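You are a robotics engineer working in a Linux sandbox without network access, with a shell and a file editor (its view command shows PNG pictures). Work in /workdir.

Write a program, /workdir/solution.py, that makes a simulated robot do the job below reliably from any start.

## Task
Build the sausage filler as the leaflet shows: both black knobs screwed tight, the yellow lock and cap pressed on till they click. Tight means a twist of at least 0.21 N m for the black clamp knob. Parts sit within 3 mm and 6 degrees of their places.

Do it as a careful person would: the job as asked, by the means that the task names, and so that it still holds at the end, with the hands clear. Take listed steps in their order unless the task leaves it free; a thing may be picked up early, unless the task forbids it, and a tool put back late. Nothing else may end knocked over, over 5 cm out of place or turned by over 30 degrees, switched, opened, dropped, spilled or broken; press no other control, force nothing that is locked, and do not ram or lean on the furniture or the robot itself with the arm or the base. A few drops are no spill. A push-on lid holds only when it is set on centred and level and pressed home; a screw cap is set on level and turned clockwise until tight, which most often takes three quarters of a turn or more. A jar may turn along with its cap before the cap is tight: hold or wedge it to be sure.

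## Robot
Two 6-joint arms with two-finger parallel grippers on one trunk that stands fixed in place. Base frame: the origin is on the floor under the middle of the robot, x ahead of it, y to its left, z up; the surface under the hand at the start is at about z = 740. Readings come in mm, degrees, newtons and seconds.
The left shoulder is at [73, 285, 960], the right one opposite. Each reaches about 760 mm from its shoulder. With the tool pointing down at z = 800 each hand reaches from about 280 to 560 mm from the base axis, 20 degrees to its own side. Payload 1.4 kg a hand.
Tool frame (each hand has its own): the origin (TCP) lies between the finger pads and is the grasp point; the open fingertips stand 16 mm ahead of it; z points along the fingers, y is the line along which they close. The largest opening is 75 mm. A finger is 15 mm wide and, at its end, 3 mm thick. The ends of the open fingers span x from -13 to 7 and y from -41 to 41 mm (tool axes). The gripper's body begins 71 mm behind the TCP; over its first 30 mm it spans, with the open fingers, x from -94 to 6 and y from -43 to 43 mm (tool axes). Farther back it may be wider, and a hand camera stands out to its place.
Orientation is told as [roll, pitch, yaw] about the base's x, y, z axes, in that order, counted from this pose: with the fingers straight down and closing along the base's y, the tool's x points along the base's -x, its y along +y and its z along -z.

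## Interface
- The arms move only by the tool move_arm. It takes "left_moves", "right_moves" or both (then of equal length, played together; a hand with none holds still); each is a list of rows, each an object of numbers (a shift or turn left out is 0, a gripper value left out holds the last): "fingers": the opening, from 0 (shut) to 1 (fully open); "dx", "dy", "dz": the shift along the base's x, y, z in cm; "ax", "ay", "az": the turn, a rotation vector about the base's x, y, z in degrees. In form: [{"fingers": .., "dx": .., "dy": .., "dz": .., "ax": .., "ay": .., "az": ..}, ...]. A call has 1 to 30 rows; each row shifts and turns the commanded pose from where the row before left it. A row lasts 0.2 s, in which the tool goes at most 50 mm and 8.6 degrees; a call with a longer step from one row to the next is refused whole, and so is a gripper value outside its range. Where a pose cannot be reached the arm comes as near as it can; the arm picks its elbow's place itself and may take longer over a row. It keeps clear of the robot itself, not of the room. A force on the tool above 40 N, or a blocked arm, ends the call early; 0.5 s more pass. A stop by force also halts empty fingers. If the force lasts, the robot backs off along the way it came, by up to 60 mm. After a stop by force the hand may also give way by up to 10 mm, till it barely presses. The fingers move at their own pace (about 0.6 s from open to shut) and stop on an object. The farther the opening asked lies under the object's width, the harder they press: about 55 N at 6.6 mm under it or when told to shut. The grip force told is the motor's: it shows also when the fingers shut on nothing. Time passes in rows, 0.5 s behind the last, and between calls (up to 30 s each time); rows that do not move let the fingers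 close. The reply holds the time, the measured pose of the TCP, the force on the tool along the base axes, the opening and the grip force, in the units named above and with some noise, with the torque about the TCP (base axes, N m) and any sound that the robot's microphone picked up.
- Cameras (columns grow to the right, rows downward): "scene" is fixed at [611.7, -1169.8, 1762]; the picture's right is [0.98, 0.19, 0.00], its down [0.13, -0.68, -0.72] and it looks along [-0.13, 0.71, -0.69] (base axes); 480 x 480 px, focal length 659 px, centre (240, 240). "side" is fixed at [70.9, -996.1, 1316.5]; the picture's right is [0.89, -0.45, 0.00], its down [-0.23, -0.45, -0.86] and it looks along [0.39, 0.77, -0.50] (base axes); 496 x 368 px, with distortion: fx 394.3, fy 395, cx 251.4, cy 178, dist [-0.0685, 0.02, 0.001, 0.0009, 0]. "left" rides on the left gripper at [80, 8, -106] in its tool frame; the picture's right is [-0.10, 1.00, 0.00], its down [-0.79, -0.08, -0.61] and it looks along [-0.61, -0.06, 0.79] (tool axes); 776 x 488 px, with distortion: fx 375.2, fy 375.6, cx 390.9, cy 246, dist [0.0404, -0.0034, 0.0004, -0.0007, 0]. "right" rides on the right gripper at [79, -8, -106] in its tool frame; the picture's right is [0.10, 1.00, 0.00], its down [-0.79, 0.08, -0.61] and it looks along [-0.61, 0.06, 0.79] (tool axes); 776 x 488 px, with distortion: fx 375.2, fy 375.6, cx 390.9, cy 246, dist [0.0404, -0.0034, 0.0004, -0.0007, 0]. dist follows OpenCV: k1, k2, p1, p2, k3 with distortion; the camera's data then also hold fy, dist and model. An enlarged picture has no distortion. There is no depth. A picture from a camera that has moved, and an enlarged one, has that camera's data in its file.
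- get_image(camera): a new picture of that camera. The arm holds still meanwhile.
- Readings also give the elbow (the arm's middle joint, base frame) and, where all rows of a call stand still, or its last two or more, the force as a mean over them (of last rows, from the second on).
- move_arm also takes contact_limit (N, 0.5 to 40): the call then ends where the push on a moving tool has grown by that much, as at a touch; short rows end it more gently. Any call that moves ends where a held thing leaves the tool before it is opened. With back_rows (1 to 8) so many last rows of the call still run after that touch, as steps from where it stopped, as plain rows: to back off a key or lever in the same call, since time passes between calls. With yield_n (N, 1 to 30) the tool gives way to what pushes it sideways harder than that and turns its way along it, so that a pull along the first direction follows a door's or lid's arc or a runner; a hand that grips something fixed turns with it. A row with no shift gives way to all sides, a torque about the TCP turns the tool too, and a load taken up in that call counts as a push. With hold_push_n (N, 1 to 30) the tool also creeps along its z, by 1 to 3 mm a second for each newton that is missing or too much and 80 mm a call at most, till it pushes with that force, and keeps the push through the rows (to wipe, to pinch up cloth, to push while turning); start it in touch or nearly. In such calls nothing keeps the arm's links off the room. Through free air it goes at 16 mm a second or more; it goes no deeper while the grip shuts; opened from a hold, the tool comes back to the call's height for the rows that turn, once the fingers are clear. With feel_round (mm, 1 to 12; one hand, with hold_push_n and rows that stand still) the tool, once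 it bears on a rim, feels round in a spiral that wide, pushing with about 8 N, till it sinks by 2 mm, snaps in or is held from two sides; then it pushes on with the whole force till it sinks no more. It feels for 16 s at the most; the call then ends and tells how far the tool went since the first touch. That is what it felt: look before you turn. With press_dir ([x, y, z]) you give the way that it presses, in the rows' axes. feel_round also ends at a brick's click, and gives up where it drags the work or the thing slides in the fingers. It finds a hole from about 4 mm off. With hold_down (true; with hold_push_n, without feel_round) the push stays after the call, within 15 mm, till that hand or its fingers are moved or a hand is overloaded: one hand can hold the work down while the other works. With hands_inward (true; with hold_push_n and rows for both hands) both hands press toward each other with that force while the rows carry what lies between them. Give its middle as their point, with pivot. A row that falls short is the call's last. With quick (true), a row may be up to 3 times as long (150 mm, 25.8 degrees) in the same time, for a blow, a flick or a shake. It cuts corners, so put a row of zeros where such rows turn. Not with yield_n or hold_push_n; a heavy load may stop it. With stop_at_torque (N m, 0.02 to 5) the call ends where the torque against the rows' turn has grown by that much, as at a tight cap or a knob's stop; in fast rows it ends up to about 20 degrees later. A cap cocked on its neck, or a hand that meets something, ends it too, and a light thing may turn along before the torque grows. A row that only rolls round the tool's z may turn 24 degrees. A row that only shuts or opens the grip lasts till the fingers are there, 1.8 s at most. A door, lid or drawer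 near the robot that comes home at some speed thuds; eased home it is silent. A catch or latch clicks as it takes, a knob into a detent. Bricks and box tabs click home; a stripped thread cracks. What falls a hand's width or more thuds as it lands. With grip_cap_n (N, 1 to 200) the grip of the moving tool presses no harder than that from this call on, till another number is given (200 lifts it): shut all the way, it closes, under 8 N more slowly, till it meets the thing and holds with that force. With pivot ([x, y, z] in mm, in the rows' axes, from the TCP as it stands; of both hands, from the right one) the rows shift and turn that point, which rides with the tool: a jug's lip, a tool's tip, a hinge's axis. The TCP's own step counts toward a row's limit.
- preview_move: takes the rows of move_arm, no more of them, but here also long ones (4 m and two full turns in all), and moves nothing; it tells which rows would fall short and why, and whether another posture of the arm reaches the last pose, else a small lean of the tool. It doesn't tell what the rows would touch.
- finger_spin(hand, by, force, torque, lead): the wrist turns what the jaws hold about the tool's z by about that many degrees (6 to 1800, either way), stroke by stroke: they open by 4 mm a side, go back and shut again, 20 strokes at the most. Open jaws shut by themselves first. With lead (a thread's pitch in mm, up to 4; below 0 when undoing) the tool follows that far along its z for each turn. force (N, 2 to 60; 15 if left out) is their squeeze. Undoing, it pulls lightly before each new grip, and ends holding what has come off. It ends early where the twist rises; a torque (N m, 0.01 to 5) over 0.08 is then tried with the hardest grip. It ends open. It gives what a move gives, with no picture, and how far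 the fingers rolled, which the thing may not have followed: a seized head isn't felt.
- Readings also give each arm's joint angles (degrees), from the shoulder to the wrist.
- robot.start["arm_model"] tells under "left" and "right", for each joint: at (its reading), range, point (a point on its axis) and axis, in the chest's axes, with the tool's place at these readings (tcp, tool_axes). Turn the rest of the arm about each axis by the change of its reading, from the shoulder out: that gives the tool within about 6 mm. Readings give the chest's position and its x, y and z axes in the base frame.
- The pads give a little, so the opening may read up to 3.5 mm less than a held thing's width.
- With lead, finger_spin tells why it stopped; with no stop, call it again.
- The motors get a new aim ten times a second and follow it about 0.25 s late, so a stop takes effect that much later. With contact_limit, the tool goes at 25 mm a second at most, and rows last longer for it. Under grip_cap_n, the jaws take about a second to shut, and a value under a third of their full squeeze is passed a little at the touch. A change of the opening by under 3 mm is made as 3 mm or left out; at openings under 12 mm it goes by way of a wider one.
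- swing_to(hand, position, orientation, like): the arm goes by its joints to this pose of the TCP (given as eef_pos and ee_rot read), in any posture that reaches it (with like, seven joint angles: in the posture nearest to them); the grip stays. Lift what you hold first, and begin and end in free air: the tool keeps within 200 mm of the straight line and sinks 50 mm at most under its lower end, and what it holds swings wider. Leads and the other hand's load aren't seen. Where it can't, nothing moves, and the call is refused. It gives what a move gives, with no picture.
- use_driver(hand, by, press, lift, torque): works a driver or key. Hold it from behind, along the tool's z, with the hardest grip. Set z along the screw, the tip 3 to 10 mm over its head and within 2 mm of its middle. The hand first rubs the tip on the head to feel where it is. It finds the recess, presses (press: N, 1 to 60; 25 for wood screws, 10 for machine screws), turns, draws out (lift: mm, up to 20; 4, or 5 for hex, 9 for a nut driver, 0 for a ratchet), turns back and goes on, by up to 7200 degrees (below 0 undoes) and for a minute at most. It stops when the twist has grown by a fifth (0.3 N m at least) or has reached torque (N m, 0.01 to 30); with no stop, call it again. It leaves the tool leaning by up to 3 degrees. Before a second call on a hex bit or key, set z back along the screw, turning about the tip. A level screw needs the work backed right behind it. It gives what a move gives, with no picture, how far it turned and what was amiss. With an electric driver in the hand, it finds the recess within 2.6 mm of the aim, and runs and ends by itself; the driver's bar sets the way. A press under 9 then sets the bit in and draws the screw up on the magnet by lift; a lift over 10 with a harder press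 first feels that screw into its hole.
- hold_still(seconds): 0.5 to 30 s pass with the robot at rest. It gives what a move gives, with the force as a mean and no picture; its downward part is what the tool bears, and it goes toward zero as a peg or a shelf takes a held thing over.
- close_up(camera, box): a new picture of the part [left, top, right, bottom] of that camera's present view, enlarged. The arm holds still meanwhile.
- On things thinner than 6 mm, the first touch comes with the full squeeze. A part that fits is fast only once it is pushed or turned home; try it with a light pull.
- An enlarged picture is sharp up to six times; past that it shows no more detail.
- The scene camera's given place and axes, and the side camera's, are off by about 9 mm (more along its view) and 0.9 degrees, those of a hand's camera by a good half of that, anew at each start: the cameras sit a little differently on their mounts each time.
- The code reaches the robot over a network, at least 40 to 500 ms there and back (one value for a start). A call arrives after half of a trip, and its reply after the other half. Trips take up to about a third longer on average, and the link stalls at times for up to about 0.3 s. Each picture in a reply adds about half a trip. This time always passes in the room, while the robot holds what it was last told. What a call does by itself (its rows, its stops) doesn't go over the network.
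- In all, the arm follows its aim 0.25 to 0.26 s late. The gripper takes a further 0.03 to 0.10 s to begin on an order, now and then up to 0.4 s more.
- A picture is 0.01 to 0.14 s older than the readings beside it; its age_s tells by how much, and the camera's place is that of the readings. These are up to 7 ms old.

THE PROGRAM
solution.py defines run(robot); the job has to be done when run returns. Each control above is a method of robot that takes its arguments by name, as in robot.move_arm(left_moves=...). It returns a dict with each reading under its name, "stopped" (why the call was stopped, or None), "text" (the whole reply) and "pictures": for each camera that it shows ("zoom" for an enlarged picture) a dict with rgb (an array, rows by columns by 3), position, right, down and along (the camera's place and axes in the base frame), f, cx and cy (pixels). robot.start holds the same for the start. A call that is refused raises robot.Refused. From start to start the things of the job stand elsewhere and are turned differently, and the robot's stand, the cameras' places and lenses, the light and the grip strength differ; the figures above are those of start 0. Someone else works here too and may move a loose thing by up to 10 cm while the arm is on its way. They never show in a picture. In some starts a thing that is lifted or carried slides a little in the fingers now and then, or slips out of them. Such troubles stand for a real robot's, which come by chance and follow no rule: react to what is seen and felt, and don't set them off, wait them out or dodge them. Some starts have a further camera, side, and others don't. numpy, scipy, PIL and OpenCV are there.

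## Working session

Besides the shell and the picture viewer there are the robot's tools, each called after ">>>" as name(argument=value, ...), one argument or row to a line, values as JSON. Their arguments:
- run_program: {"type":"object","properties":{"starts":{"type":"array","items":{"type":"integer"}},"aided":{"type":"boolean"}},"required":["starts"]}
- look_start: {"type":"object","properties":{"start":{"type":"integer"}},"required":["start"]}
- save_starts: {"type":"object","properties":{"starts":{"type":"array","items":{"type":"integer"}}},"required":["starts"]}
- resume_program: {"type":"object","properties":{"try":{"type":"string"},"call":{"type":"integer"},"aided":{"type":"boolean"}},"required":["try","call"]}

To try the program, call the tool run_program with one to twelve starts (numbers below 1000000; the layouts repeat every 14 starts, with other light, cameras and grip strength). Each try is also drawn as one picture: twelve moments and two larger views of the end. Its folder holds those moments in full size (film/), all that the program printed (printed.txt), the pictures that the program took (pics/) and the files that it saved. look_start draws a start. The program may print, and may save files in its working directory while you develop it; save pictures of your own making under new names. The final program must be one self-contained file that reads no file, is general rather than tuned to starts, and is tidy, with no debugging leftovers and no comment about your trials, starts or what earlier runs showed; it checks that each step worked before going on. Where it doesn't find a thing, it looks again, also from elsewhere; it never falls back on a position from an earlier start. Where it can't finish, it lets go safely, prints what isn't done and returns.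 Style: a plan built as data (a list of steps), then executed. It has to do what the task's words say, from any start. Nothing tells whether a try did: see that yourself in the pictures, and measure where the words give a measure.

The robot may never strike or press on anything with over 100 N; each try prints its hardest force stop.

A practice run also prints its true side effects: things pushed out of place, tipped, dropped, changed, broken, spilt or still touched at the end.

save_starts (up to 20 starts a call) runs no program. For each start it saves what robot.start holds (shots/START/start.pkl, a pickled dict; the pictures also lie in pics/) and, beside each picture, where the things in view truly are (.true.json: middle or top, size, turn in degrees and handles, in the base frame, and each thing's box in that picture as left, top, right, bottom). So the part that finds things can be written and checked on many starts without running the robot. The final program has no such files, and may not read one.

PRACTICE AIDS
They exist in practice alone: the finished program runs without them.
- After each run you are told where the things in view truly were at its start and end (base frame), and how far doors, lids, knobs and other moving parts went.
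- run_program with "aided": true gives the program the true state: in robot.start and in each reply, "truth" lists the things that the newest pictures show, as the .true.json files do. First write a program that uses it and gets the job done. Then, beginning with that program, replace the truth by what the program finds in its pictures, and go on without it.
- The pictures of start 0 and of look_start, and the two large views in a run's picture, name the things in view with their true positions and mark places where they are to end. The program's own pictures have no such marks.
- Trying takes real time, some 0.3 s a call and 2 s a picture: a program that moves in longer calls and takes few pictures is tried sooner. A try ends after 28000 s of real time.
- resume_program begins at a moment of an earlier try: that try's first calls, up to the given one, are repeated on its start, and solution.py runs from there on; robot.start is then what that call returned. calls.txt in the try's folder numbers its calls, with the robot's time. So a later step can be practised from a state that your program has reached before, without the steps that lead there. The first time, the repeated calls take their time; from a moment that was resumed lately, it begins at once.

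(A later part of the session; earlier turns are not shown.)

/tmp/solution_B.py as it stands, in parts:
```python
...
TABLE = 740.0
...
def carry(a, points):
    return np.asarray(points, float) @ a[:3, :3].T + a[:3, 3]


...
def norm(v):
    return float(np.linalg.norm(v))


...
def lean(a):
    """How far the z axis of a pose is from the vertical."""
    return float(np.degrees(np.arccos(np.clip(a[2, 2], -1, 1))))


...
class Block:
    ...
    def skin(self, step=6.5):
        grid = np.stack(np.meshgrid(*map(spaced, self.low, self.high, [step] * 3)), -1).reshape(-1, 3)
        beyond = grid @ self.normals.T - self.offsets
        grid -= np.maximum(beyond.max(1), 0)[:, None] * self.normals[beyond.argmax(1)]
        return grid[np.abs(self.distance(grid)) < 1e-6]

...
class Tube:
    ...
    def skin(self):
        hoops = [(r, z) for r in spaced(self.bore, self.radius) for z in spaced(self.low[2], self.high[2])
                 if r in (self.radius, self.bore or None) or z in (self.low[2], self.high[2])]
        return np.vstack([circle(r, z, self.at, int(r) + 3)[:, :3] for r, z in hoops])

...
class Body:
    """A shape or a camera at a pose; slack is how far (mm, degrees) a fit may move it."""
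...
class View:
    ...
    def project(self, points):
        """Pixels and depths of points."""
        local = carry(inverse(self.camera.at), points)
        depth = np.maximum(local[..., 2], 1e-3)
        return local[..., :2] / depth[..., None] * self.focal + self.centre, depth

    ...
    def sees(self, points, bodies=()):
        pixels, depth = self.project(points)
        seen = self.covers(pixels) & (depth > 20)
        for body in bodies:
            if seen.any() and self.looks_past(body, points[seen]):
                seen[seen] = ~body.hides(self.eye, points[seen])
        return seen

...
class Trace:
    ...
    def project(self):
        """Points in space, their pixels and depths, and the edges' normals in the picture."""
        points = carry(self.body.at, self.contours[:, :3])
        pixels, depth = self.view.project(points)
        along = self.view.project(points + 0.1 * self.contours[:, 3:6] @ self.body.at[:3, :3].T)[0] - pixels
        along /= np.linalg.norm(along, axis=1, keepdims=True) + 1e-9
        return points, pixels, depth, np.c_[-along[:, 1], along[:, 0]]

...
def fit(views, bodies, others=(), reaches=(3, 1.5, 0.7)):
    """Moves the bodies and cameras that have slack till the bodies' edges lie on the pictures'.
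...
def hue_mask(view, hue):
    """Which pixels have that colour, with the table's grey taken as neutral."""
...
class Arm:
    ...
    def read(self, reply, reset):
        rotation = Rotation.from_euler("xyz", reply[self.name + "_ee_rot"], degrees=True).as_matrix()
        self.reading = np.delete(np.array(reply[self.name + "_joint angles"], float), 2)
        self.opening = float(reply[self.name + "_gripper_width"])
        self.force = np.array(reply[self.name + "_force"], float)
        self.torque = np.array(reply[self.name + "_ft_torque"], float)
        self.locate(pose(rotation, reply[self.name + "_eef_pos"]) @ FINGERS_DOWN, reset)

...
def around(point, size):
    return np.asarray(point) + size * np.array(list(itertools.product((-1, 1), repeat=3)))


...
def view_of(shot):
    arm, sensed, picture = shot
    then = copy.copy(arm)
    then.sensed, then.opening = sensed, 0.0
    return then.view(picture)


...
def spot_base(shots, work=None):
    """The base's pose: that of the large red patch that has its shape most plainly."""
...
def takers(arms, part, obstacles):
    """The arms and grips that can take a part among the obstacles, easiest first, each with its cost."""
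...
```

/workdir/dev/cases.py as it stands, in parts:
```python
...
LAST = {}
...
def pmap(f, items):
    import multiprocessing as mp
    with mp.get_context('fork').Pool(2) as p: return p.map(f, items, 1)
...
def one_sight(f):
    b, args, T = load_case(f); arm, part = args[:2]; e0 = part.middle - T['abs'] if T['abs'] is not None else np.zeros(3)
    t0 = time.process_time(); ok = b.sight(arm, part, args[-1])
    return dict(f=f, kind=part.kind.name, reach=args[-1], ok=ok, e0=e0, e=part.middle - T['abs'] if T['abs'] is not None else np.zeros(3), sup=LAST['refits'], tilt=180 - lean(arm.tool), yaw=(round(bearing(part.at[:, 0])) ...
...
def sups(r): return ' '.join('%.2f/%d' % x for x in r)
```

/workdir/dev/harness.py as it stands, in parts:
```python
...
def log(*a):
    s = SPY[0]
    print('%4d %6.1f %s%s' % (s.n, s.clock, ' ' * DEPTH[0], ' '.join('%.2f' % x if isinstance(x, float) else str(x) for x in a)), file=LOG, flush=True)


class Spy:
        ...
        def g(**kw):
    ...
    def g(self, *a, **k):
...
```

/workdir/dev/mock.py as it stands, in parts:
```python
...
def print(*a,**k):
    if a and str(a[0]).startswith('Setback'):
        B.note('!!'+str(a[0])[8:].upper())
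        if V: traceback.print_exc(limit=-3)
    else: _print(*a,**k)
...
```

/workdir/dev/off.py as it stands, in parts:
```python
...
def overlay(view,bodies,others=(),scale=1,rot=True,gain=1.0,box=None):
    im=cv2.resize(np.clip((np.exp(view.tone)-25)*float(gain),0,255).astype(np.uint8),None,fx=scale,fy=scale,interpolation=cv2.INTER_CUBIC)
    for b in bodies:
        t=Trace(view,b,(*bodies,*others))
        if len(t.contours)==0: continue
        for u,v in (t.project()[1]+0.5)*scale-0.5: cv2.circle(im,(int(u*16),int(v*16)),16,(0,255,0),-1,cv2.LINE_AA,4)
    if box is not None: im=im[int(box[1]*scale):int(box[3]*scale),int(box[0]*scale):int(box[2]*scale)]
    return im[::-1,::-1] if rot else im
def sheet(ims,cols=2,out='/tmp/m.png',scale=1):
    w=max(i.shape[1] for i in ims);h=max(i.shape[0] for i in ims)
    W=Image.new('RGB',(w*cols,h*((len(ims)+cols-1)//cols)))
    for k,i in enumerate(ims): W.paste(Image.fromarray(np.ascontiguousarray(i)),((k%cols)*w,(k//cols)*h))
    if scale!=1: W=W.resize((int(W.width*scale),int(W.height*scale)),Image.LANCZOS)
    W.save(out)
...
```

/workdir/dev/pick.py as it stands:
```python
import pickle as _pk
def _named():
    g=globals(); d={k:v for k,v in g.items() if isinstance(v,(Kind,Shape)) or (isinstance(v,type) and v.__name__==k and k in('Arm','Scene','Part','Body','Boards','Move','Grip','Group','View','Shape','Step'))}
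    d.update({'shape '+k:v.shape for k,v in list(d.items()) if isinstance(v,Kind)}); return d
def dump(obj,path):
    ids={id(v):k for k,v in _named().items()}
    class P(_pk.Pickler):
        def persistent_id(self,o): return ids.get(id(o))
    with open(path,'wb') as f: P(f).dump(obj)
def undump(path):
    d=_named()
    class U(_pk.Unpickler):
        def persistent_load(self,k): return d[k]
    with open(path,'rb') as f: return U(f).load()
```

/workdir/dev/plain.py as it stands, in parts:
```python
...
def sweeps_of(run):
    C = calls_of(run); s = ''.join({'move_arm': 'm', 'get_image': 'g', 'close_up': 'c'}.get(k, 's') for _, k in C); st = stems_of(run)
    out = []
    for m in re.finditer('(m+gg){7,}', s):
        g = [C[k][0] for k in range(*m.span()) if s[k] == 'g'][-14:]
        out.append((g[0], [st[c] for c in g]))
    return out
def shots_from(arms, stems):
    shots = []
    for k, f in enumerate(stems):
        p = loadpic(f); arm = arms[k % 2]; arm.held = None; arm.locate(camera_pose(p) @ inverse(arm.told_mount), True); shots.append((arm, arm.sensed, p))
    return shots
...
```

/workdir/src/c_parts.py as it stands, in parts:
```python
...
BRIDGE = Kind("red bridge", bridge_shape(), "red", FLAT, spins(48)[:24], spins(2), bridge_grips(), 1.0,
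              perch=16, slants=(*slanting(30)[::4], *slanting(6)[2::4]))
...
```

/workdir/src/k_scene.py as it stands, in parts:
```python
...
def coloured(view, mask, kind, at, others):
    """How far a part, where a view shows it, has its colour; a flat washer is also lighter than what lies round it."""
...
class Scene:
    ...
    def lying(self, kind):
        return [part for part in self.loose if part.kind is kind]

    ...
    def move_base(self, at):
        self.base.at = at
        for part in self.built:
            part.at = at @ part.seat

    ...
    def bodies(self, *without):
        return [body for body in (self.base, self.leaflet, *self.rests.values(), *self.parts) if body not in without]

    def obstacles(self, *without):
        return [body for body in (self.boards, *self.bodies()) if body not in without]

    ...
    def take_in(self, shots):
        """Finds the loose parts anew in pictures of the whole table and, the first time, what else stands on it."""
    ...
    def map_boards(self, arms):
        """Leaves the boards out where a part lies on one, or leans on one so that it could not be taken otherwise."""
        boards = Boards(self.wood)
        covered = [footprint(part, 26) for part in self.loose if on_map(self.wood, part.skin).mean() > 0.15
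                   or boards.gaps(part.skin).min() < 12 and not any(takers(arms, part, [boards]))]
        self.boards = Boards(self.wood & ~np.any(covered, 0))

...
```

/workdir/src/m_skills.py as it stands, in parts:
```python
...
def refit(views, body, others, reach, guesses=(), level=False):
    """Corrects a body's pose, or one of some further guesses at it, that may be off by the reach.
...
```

```bash
cd /workdir && cat src/d_vision.py; for s in 71 73 78; do ls runs/055_start$s/cases | grep -v true | tr '\n' ' '; echo; done
```

```text
# ---------------------------------------------------------------- pictures and model fitting

def camera_pose(picture):
    axes = np.array([picture["right"], picture["down"], picture["along"]], float).T
    u, _, vt = np.linalg.svd(axes)
    return pose(u @ vt, picture["position"])


class View:
    """One picture without distortion, and the camera that took it."""

    def __init__(self, picture, camera):
        self.camera = camera
        self.focal = np.array([picture["f"], picture.get("fy", picture["f"])], float)
        self.centre = np.array([picture["cx"], picture["cy"]], float) - 0.5
        rgb = np.ascontiguousarray(picture["rgb"], np.uint8)
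        self.size = np.array(rgb.shape[1::-1])
        self.clear = np.ones(rgb.shape[:2], bool)
        if picture.get("dist") is not None:
            maps = cv2.initUndistortRectifyMap(self.lens, np.array(picture["dist"], float), None, self.lens,
                                               rgb.shape[1::-1], cv2.CV_32FC1)
            rgb = cv2.remap(rgb, *maps, cv2.INTER_LINEAR, borderMode=cv2.BORDER_REPLICATE)
            self.clear = cv2.remap(self.clear.astype(np.uint8), *maps, cv2.INTER_NEAREST) > 0
        self.tone = cv2.GaussianBlur(np.log(rgb.astype(np.float32) + 25), (0, 0), 0.8)
        few = self.tone[::8, ::8].reshape(-1, 3)
        plain = (np.ptp(few, axis=1) < 0.4) & (few.mean(1) > 4.55)
        self.grey = np.median(few[plain], 0) if plain.sum() > 50 else np.full(3, 5.0, np.float32)

    @property
    def lens(self):
        return np.array([[self.focal[0], 0, self.centre[0]], [0, self.focal[1], self.centre[1]], [0, 0, 1]])

    def screen(self, bodies):
        """Marks the pixels that these bodies, the camera's own hand, take up."""
        pixels = np.stack(np.meshgrid(*(np.arange(1.5, n, 4) for n in self.size)), -1)
        far = self.eye + 400 * self.rays(pixels.reshape(-1, 2))
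        hidden = np.any([body.hides(self.eye, far) for body in bodies], 0).reshape(pixels.shape[:2])
        hidden = cv2.dilate(hidden.astype(np.uint8), np.ones((3, 3)))
        self.clear &= cv2.resize(hidden, self.clear.shape[::-1], interpolation=cv2.INTER_NEAREST) == 0

    @property
    def eye(self):
        return self.camera.at[:3, 3]

    def project(self, points):
        """Pixels and depths of points."""
        local = carry(inverse(self.camera.at), points)
        depth = np.maximum(local[..., 2], 1e-3)
        return local[..., :2] / depth[..., None] * self.focal + self.centre, depth

    def rays(self, pixels):
        flat = (np.asarray(pixels, float) - self.centre) / self.focal
        return np.concatenate([flat, np.ones_like(flat[..., :1])], -1) @ self.camera.at[:3, :3].T

    def covers(self, pixels, border=3):
        inside = ((pixels >= border) & (pixels <= self.size - 1 - border)).all(-1)
        cells = np.where(inside[..., None], pixels, 0).astype(int)
        return inside & self.clear[cells[..., 1], cells[..., 0]]

    def sees(self, points, bodies=()):
        pixels, depth = self.project(points)
        seen = self.covers(pixels) & (depth > 20)
        for body in bodies:
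            if seen.any() and self.looks_past(body, points[seen]):
                seen[seen] = ~body.hides(self.eye, points[seen])
        return seen

    def looks_past(self, body, points):
        rays, offset = points - self.eye, body.middle - self.eye
        t = np.clip(rays @ offset / (rays ** 2).sum(1), 0, 1)
        return (np.linalg.norm(t[:, None] * rays - offset, axis=1) < body.shape.reach).any()


def sample(image, pixels):
    pixels = pixels.astype(np.float32)
    return cv2.remap(image, pixels[..., 0], pixels[..., 1], cv2.INTER_LINEAR, borderMode=cv2.BORDER_REPLICATE)


class Trace:
    """The edges of one body that one view shows, and the picture's edges near them."""

    def __init__(self, view, body, bodies):
        self.view, self.body = view, body
        contours = body.shape.contours(carry(inverse(body.at), view.eye))
        self.total = len(contours)
        self.contours = contours[view.sees(carry(body.at, contours[:, :3]), bodies)]

    def project(self):
        """Points in space, their pixels and depths, and the edges' normals in the picture."""
        points = carry(self.body.at, self.contours[:, :3])
        pixels, depth = self.view.project(points)
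        along = self.view.project(points + 0.1 * self.contours[:, 3:6] @ self.body.at[:3, :3].T)[0] - pixels
        along /= np.linalg.norm(along, axis=1, keepdims=True) + 1e-9
        return points, pixels, depth, np.c_[-along[:, 1], along[:, 0]]

    def search(self, reach):
        """Finds the strongest few edges within reach (mm) across each point."""
        _, pixels, depth, normals = self.project()
        self.scale = self.view.focal[0] / depth
        span = int(np.clip(reach * np.median(self.scale), 2, 60)) + 2
        strip = pixels[:, None] + np.arange(-span, span + 1)[None, :, None] * normals[:, None]
        beside = normals[:, None, ::-1] * (1.5, -1.5)
        tone = sum(sample(self.view.tone, strip + k * beside) for k in (-1, 0, 1)) / 3
        slope = np.linalg.norm(tone[:, 2:] - tone[:, :-2], axis=2) / 2
        slope *= self.view.covers(strip[:, 1:-1], 2)
        before, here, after = slope[:, :-2], slope[:, 1:-1], slope[:, 2:]
        peaks = np.where((here > before) & (here >= after) & (here > 0.012), here, 0)
        best = np.argsort(-peaks, axis=1)[:, :4]
        before, here, after, self.strength = (np.take_along_axis(a, best, 1) for a in (before, here, after, peaks))
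        offset = best - span + 2 + 0.5 * (after - before) / np.maximum(2 * here - before - after, 1e-6)
        self.found = pixels[:, None] + offset[..., None] * normals[:, None]

    def misfit(self, width):
        """For each point: its miss (mm), the miss's rate with a shift of the point, and its weight."""
        points, pixels, depth, normals = self.project()
        miss = ((self.found - pixels[:, None]) * normals[:, None]).sum(2) / self.scale[:, None]
        width = np.maximum(width, 0.8 / self.scale)[:, None]
        merit = np.minimum(self.strength, 0.15) ** 0.7 * np.exp(-0.5 * (miss / width) ** 2)
        best = merit.argmax(1)[:, None]
        miss, strength = (np.take_along_axis(a, best, 1)[:, 0] for a in (miss, self.strength))
        weight = np.minimum(strength / 0.04, 1) * np.maximum(1 - (miss / (2.5 * width[:, 0])) ** 2, 0) ** 2
        flat = (pixels - self.view.centre) / self.view.focal
        rate = np.c_[normals, -(normals * flat).sum(1)] @ self.view.camera.at[:3, :3].T
        return points, miss, rate, weight


def fit(views, bodies, others=(), reaches=(3, 1.5, 0.7)):
    """Moves the bodies and cameras that have slack till the bodies' edges lie on the pictures'.

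    Gives for each body the share of its edges in view that were found, and how many those are.
    """
    free = [b for b in dict.fromkeys([*bodies, *(v.camera for v in views)]) if b.slack is not None]
    starts = [b.at for b in free]
    stiffness = np.concatenate([1 / np.array(b.slack, float) ** 2 for b in free] or [np.zeros(0)])
    traces = []
    for reach in reaches:
        traces = [Trace(view, body, (*bodies, *others)) for view in views for body in bodies]
        traces = [trace for trace in traces if len(trace.contours) > 3]
        for trace in traces:
            trace.search(reach)
        for width in (0.6 * reach, 0.4 * reach, 0.3 * reach) if free else ():
            lhs = np.diag(stiffness)
            rhs = stiffness * np.concatenate([between(b.at, start) for b, start in zip(free, starts)])
            for trace in traces:
                points, miss, rate, weight = trace.misfit(width)
                rows = np.zeros((len(miss), 6 * len(free)))
                for mover, sign in ((trace.body, 1), (trace.view.camera, -1)):
                    if mover in free:
                        k = 6 * free.index(mover)
                        rows[:, k:k + 6] = sign * np.c_[rate, np.radians(np.cross(points - mover.at[:3, 3], rate))]
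                weight *= 30 / (30 + len(miss)) / ((0.4 * width) ** 2 + (0.7 / trace.scale) ** 2 + 0.15 ** 2)
                lhs += rows.T @ (weight[:, None] * rows)
                rhs += rows.T @ (weight * miss)
            for body, step in zip(free, np.linalg.solve(lhs, rhs).reshape(-1, 6)):
                body.at = nudged(body.at, step)
    support = []
    for body in bodies:
        found = [trace.misfit(0.3)[3] for trace in traces if trace.body is body]
        say = sum(len(some) / (len(some) + 60) for some in found)
        support.append((sum(some.sum() / (len(some) + 60) for some in found) / max(say, 1e-6), sum(map(len, found))))
    return support


def slide(view, body, others, reach, step=None):
    """The shifts across the line of sight that best lay the body's edges on the picture's, best first."""
    trace = Trace(view, body, (body, *others))
    if len(trace.contours) < 8:
        return [np.zeros(3)]
    _, pixels, depth, normals = trace.project()
    scale = view.focal[0] / np.median(depth)
    step = step or max(reach / 16, 1 / scale)
    soft = cv2.GaussianBlur(view.tone, (0, 0), max(0.5 * step * scale, 0.5))
    slopes = np.dstack([cv2.Sobel(soft, -1, 1, 0), cv2.Sobel(soft, -1, 0, 1)]) * np.float32(step * scale / 8)
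    ticks = np.arange(-int(reach / step), int(reach / step) + 1) * step
    grid = np.stack(np.meshgrid(ticks, ticks), -1)
    every = slice(None, None, len(pixels) // 200 + 1)
    spots = pixels[every] + grid.reshape(-1, 1, 2) * scale
    normals = normals[every].astype(np.float32)
    across, down = sample(slopes[..., :3], spots), sample(slopes[..., 3:], spots)
    right = np.linalg.norm(across * normals[:, :1] + down * normals[:, 1:], axis=2)
    wrong = np.linalg.norm(down * normals[:, :1] - across * normals[:, 1:], axis=2)
    score = (np.sqrt(np.clip(right - wrong, 0, 0.25)) * view.covers(spots)).mean(1).reshape(grid.shape[:2])
    score = score.astype(np.float32)
    peaks = np.argwhere(score == cv2.dilate(score, np.ones((3, 3))))
    peaks = sorted(peaks.tolist(), key=lambda at: -score[at[0], at[1]])[:4]
    return [view.camera.at[:3, :2] @ grid[row, column] for row, column in peaks]



def hue_mask(view, hue):
    """Which pixels have that colour, with the table's grey taken as neutral."""
    red, green, blue = cv2.split(np.log((np.exp(view.tone) - 17) / (np.exp(view.grey) - 17)))
    warm, mellow = red - green, green - blue
    tint = np.maximum(np.abs(warm), np.abs(mellow))
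    tests = {"red": lambda: (warm > 0.75) & (warm > 3 * mellow),
             "blue": lambda: warm + mellow < -0.4,
             "yellow": lambda: mellow - 1.2 * warm > 0.32,
             "wood": lambda: (mellow > 0.18) & (warm > 0.25 * mellow) & (warm < 0.9 * mellow),
             "black": lambda: (tint < 0.25) & (green < -0.65),
             "white": lambda: (tint < 0.2) & (green > -0.6),
             "grey": lambda: (tint < 0.15) & (green > -0.9)}
    return view.clear & tests[hue]()


def from_above(view, image, level, corner, size, step):
    """A picture laid flat on a level: columns run along x, rows along y."""
    ground = np.array([[step, 0, corner[0]], [0, step, corner[1]], [0, 0, level], [0, 0, 1]], float)
    return cv2.warpPerspective(image, view.lens @ inverse(view.camera.at)[:3] @ ground, tuple(size),
                               flags=cv2.INTER_LINEAR | cv2.WARP_INVERSE_MAP)


def scan(view, shape, mask, stances, spot, reach, step):
    """Slides a shape, in each of its stances, over the table round a spot. Gives (score, pose) of the best fits."""
    level = np.median(carry(stances[0], shape.contours(np.array([0, 0, 1e3]))[:, :3])[:, 2])
    half, rim = int(reach / step), int(1.5 * shape.reach / step) + 4
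    ground = (level, np.subtract(spot, (half + rim) * step), (2 * (half + rim) + 1,) * 2, step)
    mask = from_above(view, mask, *ground)
    if mask.sum() * step ** 2 < 60:
        return []
    tone = cv2.GaussianBlur(from_above(view, view.tone, *ground), (0, 0), 0.6)
    across, down = cv2.Sobel(tone, -1, 1, 0) / 8, cv2.Sobel(tone, -1, 0, 1) / 8
    field = np.dstack([(across ** 2 - down ** 2).sum(2), 2 * (across * down).sum(2)])
    inside = cv2.erode(from_above(view, view.clear.astype(np.uint8), *ground), np.ones((5, 5)))
    field *= (cv2.dilate(mask, np.ones((3, 3))) * inside / (np.linalg.norm(field, axis=2) + 0.03 ** 2))[..., None]
    field = cv2.GaussianBlur(field, (0, 0), 0.7)
    found = []
    for stance in stances:
        at = shift(*spot) @ stance
        eye = carry(inverse(at), view.eye)
        contours = shape.contours(eye)
        contours = contours[~shape.hides(eye, contours[:, :3])]
        points = carry(at, np.stack([contours[:, :3], contours[:, :3] + 0.1 * contours[:, 3:6]]))
        flat = view.eye + (points - view.eye) * ((level - view.eye[2]) / (points[..., 2:] - view.eye[2]))
        angle = 2 * np.arctan2(*(flat[1] - flat[0]).T[1::-1])
        cells = np.rint((flat[0, :, :2] - spot) / step).astype(int) + rim
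        keep = ((cells >= 0) & (cells <= 2 * rim)).all(1)
        stencil = np.zeros((2 * rim + 1, 2 * rim + 1, 2), np.float32)
        np.add.at(stencil, (cells[keep, 1], cells[keep, 0]), -np.c_[np.cos(angle), np.sin(angle)][keep])
        score = cv2.matchTemplate(field, stencil, cv2.TM_CCORR) / max(keep.sum(), 20)
        for row, column in np.argwhere((score == cv2.dilate(score, np.ones((9, 9)))) & (score > 0.12)):
            found.append((float(score[row, column]), shift((column - half) * step, (row - half) * step) @ at))
    return sorted(found, key=lambda item: -item[0])
0058_sight.pkl 0060_sight.pkl 0064_sight_held.pkl 0071_sight.pkl 0077_sight.pkl 0079_sight.pkl 0084_sight_held.pkl 0092_sight.pkl 0106_overlook.pkl 0124_overlook.pkl 0141_overlook.pkl 0149_sight.pkl 0151_sight.pkl 0158_sight_held.pkl 0175_look_round.pkl 0202_sight.pkl 0210_look_round.pkl 0236_sight.pkl 0238_sight.pkl 0247_sight_held.pkl 0254_sight.pkl 0260_sight.pkl 0262_sight.pkl 0269_sight_held.pkl 0286_look_round.pkl 0313_sight.pkl 0323_look_round.pkl 0349_sight.pkl 0357_look_round.pkl 0383_sight.pkl 0396_sight.pkl 0398_sight.pkl 0403_sight_held.pkl 0418_look_round.pkl 0446_sight.pkl 0448_sight.pkl 0457_sight_held.pkl 0468_sight.pkl 0478_look_round.pkl 0504_sight.pkl 0506_sight.pkl 0512_sight_held.pkl 0519_sight.pkl 0525_sight.pkl 0527_sight.pkl 0531_sight_held.pkl 0538_sight.pkl 0542_sight.pkl 0547_sight.pkl 0550_sight.pkl 0558_sight_held.pkl 0565_sight.pkl 0572_sight.pkl 0575_sight.pkl 0582_sight_held.pkl 0589_sight.pkl 0596_sight.pkl 0599_sight.pkl 0606_sight_held.pkl 0613_sight.pkl 
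0069_overlook.pkl 0076_sight.pkl 0078_sight.pkl 0085_sight_held.pkl 0099_look_round.pkl 0122_look_round.pkl 0147_sight.pkl 0151_sight.pkl 0154_sight.pkl 0159_sight_held.pkl 0166_sight.pkl 0170_look_round.pkl 0196_sight.pkl 0198_sight.pkl 0204_sight_held.pkl 0212_sight.pkl 0215_look_round.pkl 0242_look_round.pkl 0264_look_round.pkl 0289_sight.pkl 0292_sight.pkl 0297_sight_held.pkl 0304_sight.pkl 0308_look_round.pkl 0334_sight.pkl 0336_sight.pkl 0343_sight_held.pkl 0351_sight.pkl 0354_look_round.pkl 0381_look_round.pkl 0403_look_round.pkl 0428_sight.pkl 0431_sight.pkl 0439_sight_held.pkl 0446_sight.pkl 0450_look_round.pkl 0476_sight.pkl 0478_sight.pkl 0484_sight_held.pkl 0491_sight.pkl 0502_sight.pkl 0504_sight.pkl 0511_sight_held.pkl 0530_look_round.pkl 0557_sight.pkl 0560_sight.pkl 0562_sight.pkl 0566_sight_held.pkl 0573_sight.pkl 0579_sight.pkl 0581_sight.pkl 0587_sight_held.pkl 0603_look_round.pkl 0630_sight.pkl 0632_sight.pkl 0638_sight_held.pkl 0645_sight.pkl 0651_sight.pkl 0653_sight.pkl 0659_sight_held.pkl 0667_sight.pkl 0673_sight.pkl 0676_sight.pkl 0681_sight_held.pkl 0688_sight.pkl 0695_sight.pkl 0698_sight.pkl 0703_sight_held.pkl 0710_sight.pkl 0717_sight.pkl 0720_sight.pkl 0725_sight_held.pkl 0732_sight.pkl 
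0058_sight.pkl 0060_sight.pkl 0064_sight_held.pkl 0072_sight.pkl 0078_sight.pkl 0080_sight.pkl 0084_sight_held.pkl 0091_sight.pkl 0095_sight.pkl 0097_sight.pkl 0101_sight_held.pkl 0109_sight.pkl 0115_sight.pkl 0117_sight.pkl 0121_sight_held.pkl 0128_sight.pkl 0141_overlook.pkl 0148_sight.pkl 0150_sight.pkl 0154_sight_held.pkl 0169_look_round.pkl 0193_look_round.pkl 0218_sight.pkl 0222_sight.pkl 0225_sight.pkl 0232_sight_held.pkl 0239_sight.pkl 0245_look_round.pkl 0271_sight.pkl 0273_sight.pkl 0279_sight_held.pkl 0286_sight.pkl 0289_look_round.pkl 0316_look_round.pkl 0338_look_round.pkl 0363_sight.pkl 0366_sight.pkl 0371_sight_held.pkl 0378_sight.pkl 0384_look_round.pkl 0410_sight.pkl 0412_sight.pkl 0417_sight_held.pkl 0424_sight.pkl 0429_look_round.pkl 0458_look_round.pkl 0482_look_round.pkl 0507_sight.pkl 0510_sight.pkl 0515_sight_held.pkl 0522_sight.pkl 0528_look_round.pkl 0554_sight.pkl 0556_sight.pkl 0560_sight_held.pkl 0567_sight.pkl 0572_look_round.pkl 0602_sight.pkl 0604_sight.pkl 0609_sight_held.pkl 0625_look_round.pkl 0651_sight.pkl 0653_sight.pkl 0657_sight_held.pkl 0664_sight.pkl 0670_sight.pkl 0672_sight.pkl 0677_sight_held.pkl 0692_look_round.pkl 0719_sight.pkl 0721_sight.pkl 0726_sight_held.pkl 0733_sight.pkl 0737_sight.pkl 0739_sight.pkl 0743_sight_held.pkl 0750_sight.pkl 0756_sight.pkl 0759_sight.pkl 0764_sight_held.pkl 0771_sight.pkl 0778_sight.pkl 0781_sight.pkl 0786_sight_held.pkl 0793_sight.pkl 0800_sight.pkl 0803_sight.pkl 0809_sight_held.pkl 0816_sight.pkl 
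```

```bash
cd /workdir && export OMP_NUM_THREADS=1 OPENBLAS_NUM_THREADS=1 && cat > /tmp/r5.py <<'EOF'
exec(open('/workdir/dev/plain.py').read())
_fp=find_parts; OUT=[]
def fp(shots,stances,marks,others,depth):
    t=time.process_time(); r=_fp(shots,stances,marks,others,depth)
    if r: OUT.append('d%d %.0fs '%(depth,time.process_time()-t)+' '.join('%s@%.0f(%.0f,%.0f,%.0f)%.2f'%(p.kind.name[-4:],lean(p.at),*p.middle,m) for m,p in r[:5]))
    return r
find_parts=fp
def one(job):
    name,n,kind,where=job; run='/workdir/runs/'+name; sw=dict(sweeps_of(run)); kind=globals()[kind]
    arms,S,w,a=undump(run+'/cases/%04d_look_round.pkl'%n); c=min(c for c in sw if c>n); OUT.clear()
    shots=shots_from(arms,sw[c]); S.move_base(spot_base(shots)); S.take_in(shots); S.map_boards(arms); dump((arms,S),'/tmp/prop_%s_%d.pkl'%(name,n)); res=['%s %d '%(name,n)+' | '.join(OUT)]
    for a in arms: a.opening=0
    for p in S.loose:
        if p.kind is kind:
            T=list(itertools.islice(takers(arms,p,S.obstacles()),40)); res.append('   %s lean %.0f at %s low %.1f takers %d %s'%(p.kind.name,lean(p.at),p.middle,p.skin[:,2].min()-TABLE,len(T),[(a.name,round(c,1),g.rough) for a,g,c in T[:3]]))
    if '-v' in sys.argv:
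        views=[view_of(s) for s in shots]; where=np.array(where,float); ims=[]
        V=sorted((v for v in views if v.sees(around(where,25),[S.base,S.leaflet]).mean()>.6),key=lambda v:norm(v.eye-where))[:4]
        for v in V:
            px=v.project(where)[0].astype(int); im=np.pad(overlay(v,S.lying(kind)+[S.rests[k] for k in S.rests if k is kind],[],1,False),((130,130),(130,130),(0,0)))[px[1]+10:px[1]+250,px[0]+10:px[0]+250]; ims.append(cv2.resize(im,(360,360),interpolation=cv2.INTER_CUBIC)[::-1,::-1])
        return '\n'.join(res),ims
    return '\n'.join(res),[]
jobs=[('055_start73',99,'BRIDGE',(486,-402,753)),('055_start78',169,'BRIDGE',(456,-321,753)),('055_start71',286,'RING',(521,416,753))]
if '-a' in sys.argv: jobs+=[('055_start73',122,'BRIDGE',(486,-402,753)),('055_start78',193,'BRIDGE',(456,-321,753)),('055_start71',175,'BRIDGE',(653,-187,757)),('055_start73',530,'RING',(377,252,753)),('055_start78',625,'RING',(388,359,754)),('055_start71',418,'WHEEL',(398,-163,761)),('055_start73',603,'WHEEL',(442,-5,751)),('055_start78',692,'WHEEL',(296,-257,755)),('054_start70',1195,'BRIDGE',(0,0,0))]
ims=[]
for r,i in pmap(one,jobs): print(r); ims+=i
if ims: sheet(ims,4)
EOF
time python3 /tmp/r5.py -v
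```

```text
055_start73 99 d8 7s idge@0(491,-408,745)0.18 idge@1(486,-426,745)0.07 | d3 10s idge@19(482,-401,754)0.38
055_start78 169 d8 5s idge@0(462,-320,745)0.24 idge@0(458,-327,745)0.21 idge@1(458,-334,745)0.18 | d3 7s idge@24(455,-322,755)0.33 idge@9(441,-328,754)0.15
055_start71 286 
   blue ring lean 1 at [523.4 421.2 758.1] low 15.5 takers 20 [('left', np.float64(1.0), False), ('left', np.float64(1.0), False), ('left', np.float64(1.0), False)]
real	0m23.876s
user	0m44.866s
sys	0m0.400s
```

View /tmp/m.png

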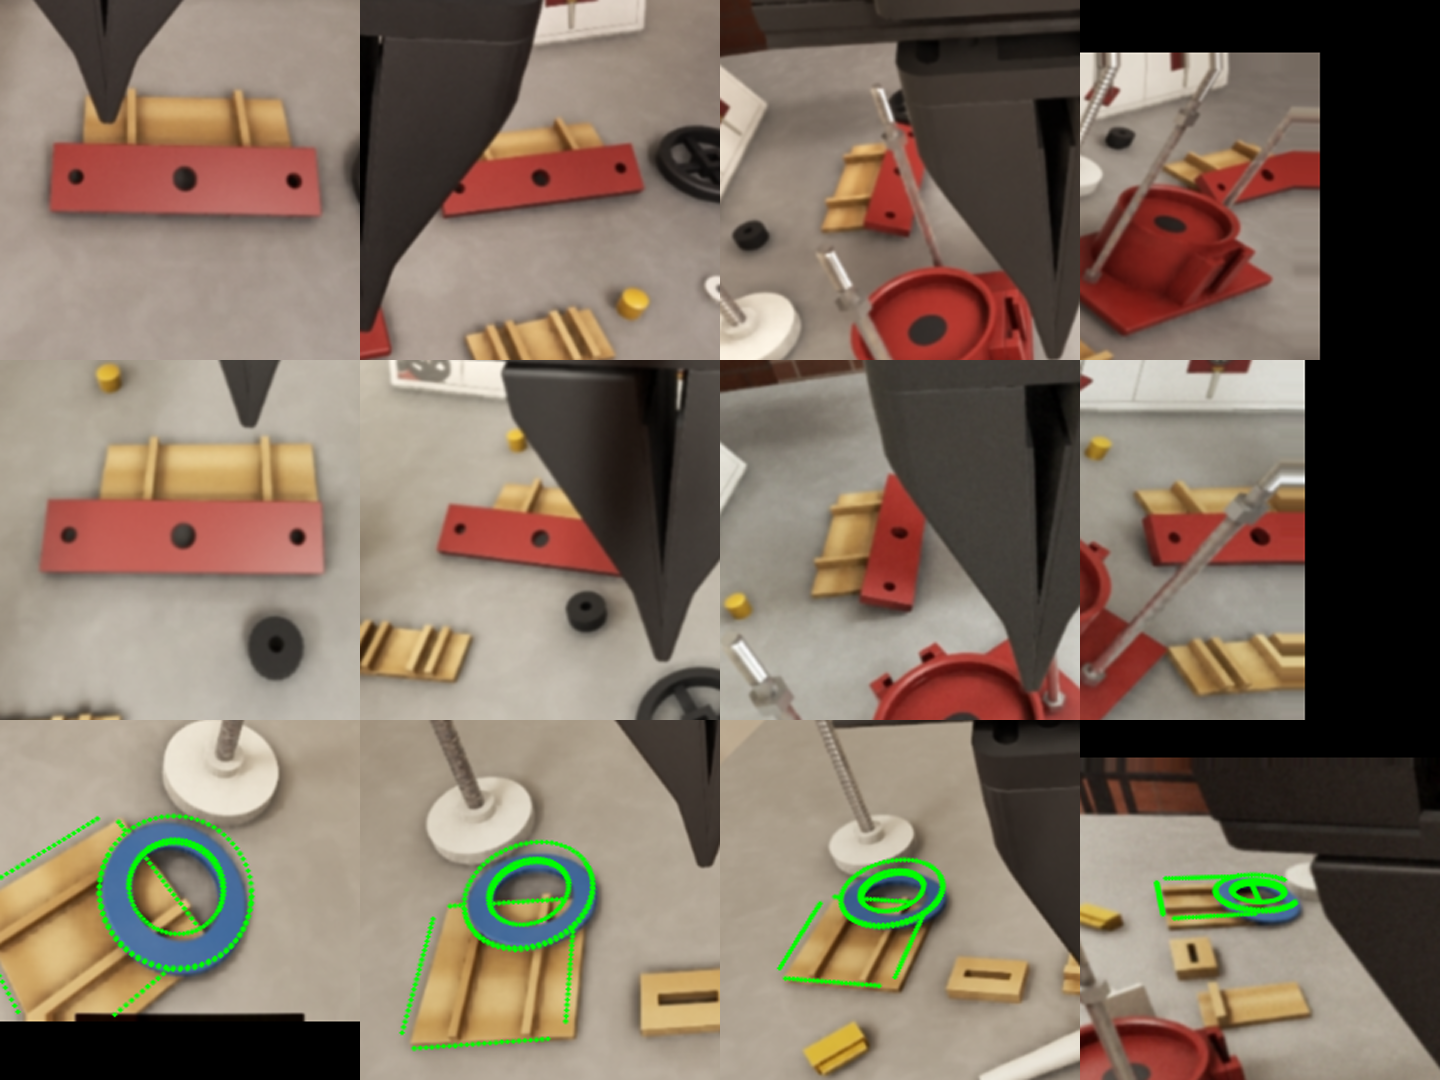

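```bash
cd /workdir && export OMP_NUM_THREADS=1 OPENBLAS_NUM_THREADS=1 && cat > /tmp/r6.py <<'EOF'
exec(open('/workdir/dev/plain.py').read())
_fp=find_parts; C=[]
def fp(shots,stances,marks,others,depth):
    r=_fp(shots,stances,marks,others,depth); C.append((r,others)); return r
find_parts=fp
def one(job):
    name,n=job; run='/workdir/runs/'+name; sw=dict(sweeps_of(run)); out=[]
    arms,S,w,a=undump(run+'/cases/%04d_look_round.pkl'%n); c=min(c for c in sw if c>n); C.clear()
    shots=shots_from(arms,sw[c]); S.move_base(spot_base(shots)); S.take_in(shots)
    (m,p),others=C[-1][0][0],C[-1][1]; out.append('%s merit %.2f lean %.0f %s'%(name,m,lean(p.at),p.middle))
    for s in shots:
        v=view_of(s); share=v.sees(p.skin[:150],others).mean()
        if share<.4: continue
        b=Body(p.shape,p.at,(5,5,.7,7,7,6)); sup=fit([v],[b],others,(5,2.5,1.2))[0]; col=coloured(v,hue_mask(v,'red'),BRIDGE,b.at,others)
        b2=Body(p.shape,p.at,(5,5,4,7,7,6)); sup2=refit([v],b2,others,8)
        red,green,blue=cv2.split(np.log((np.exp(v.tone)-17)/(np.exp(v.grey)-17))); sk=carry(b2.at,p.shape.skin[:150]); px=v.project(sk[v.sees(sk,(b2,*others))])[0].astype(int); w_=(red-green)[px[:,1],px[:,0]]; m_=(green-blue)[px[:,1],px[:,0]]
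        out.append('  d %.0f share %.2f sup %s col %.2f lean %.0f | free %s lean %.0f %s warm %s mellow %s'%(norm(v.eye-p.middle),share,sups([sup]),col,lean(b.at),sups([sup2]),lean(b2.at),b2.middle,np.percentile(w_,[25,50,75]).round(2).tolist(),np.percentile(m_,[25,50,75]).round(2).tolist()))
    return '\n'.join(out)
for r in pmap(one,[('055_start73',99),('055_start78',169)]): print(r)
EOF
python3 /tmp/r6.py
```

```text
055_start73 merit 0.38 lean 19 [ 482.2 -400.8  753.8]
  d 957 share 0.67 sup 0.82/129 col 0.55 lean 21 | free 0.82/129 lean 21 [ 481.3 -402.4  755.3] warm [0.46, 0.86, 0.98] mellow [0.02, 0.05, 0.06]
  d 507 share 0.80 sup 0.95/137 col 0.52 lean 21 | free 0.95/137 lean 21 [ 482.4 -400.9  753.9] warm [0.52, 0.77, 0.84] mellow [0.01, 0.02, 0.03]
  d 387 share 1.00 sup 0.94/188 col 0.00 lean 26 | free 0.94/188 lean 26 [ 484.7 -405.9  754.3] warm [0.33, 0.48, 0.58] mellow [-0.04, -0.03, -0.02]
  d 637 share 0.49 sup 0.94/96 col 0.70 lean 22 | free 0.93/95 lean 22 [ 482.7 -402.6  755. ] warm [0.72, 0.97, 0.98] mellow [0.04, 0.04, 0.06]
  d 751 share 0.43 sup 0.90/80 col 0.70 lean 21 | free 0.89/81 lean 21 [ 483.2 -399.4  754. ] warm [0.55, 1.03, 1.09] mellow [0.04, 0.07, 0.08]
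055_start78 merit 0.33 lean 24 [ 455.5 -321.6  755.2]
  d 864 share 0.74 sup 0.47/124 col 0.65 lean 26 | free 0.82/122 lean 22 [ 451.5 -320.7  750.9] warm [0.52, 0.91, 0.93] mellow [0.03, 0.06, 0.07]
  d 462 share 0.50 sup 0.95/102 col 0.20 lean 21 | free 0.95/102 lean 20 [ 454.  -320.1  753.9] warm [0.35, 0.53, 0.74] mellow [0.01, 0.02, 0.02]
  d 332 share 0.43 sup 0.92/71 col 0.00 lean 23 | free 0.94/70 lean 23 [ 457.8 -325.4  754.1] warm [0.33, 0.42, 0.51] mellow [0.01, 0.02, 0.09]
  d 372 share 1.00 sup 0.86/160 col 0.00 lean 25 | free 0.92/188 lean 23 [ 457.7 -324.2  751.9] warm [0.39, 0.5, 0.6] mellow [-0.01, -0.0, 0.01]
  d 644 share 0.51 sup 0.90/118 col 0.59 lean 26 | free 0.91/120 lean 26 [ 455.1 -319.8  752.7] warm [0.44, 0.89, 0.98] mellow [0.03, 0.08, 0.1]
  d 549 share 0.71 sup 0.96/123 col 0.80 lean 23 | free 0.96/123 lean 23 [ 455.5 -321.9  755. ] warm [0.8, 0.94, 1.05] mellow [0.05, 0.09, 0.11]
  d 662 share 0.49 sup 0.56/122 col 0.51 lean 22 | free 0.93/123 lean 22 [ 455.3 -317.3  752.8] warm [0.38, 0.89, 0.95] mellow [0.03, 0.06, 0.08]
  d 492 share 0.67 sup 0.93/128 col 0.49 lean 21 | free 0.94/128 lean 21 [ 453.6 -323.9  753.1] warm [0.54, 0.75, 0.82] mellow [0.03, 0.05, 0.05]
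```

```bash
cd /workdir && export OMP_NUM_THREADS=1 OPENBLAS_NUM_THREADS=1 && cat > /tmp/r7.py <<'EOF'
exec(open('/workdir/dev/cases.py').read())
ims=[]
for n in (202,313,349,383):
    f='/workdir/runs/055_start71/cases/%04d_sight.pkl'%n
    r=one_sight(f); views,bodies,others,_=LAST['fit']; print(n,r['kind'],r['reach'],r['ok'],r['e0'],r['e'],sups(r['sup']),'lean %.0f'%lean(bodies[0].at),bodies[0].middle,'cpu %.1f'%r['cpu'])
    ims.append(cv2.resize(overlay(views[0],bodies,others,gain=1.2),(776,488)))
sheet(ims,2)
EOF
python3 /tmp/r7.py
```

```text
202 red bridge 16 False [68.3 57.4 15.8] [68.3 57.4 15.8] 0.23/124 0.51/81 lean 1 [ 639.7 -183.1  743.3] cpu 0.7
313 blue ring 16 False [2.4 5.2 5.1] [2.4 5.2 5.1] 0.31/217 0.54/214 lean 11 [521.1 421.2 753.8] cpu 0.8
349 blue ring 16 False [2.4 5.2 5.1] [2.4 5.2 5.1] 0.33/217 0.60/214 lean 11 [522.2 421.6 752.7] cpu 0.8
383 blue ring 16 False [2.4 5.2 5.1] [2.4 5.2 5.1] 0.32/216 0.57/214 lean 11 [521.3 421.7 752.9] cpu 0.8
```

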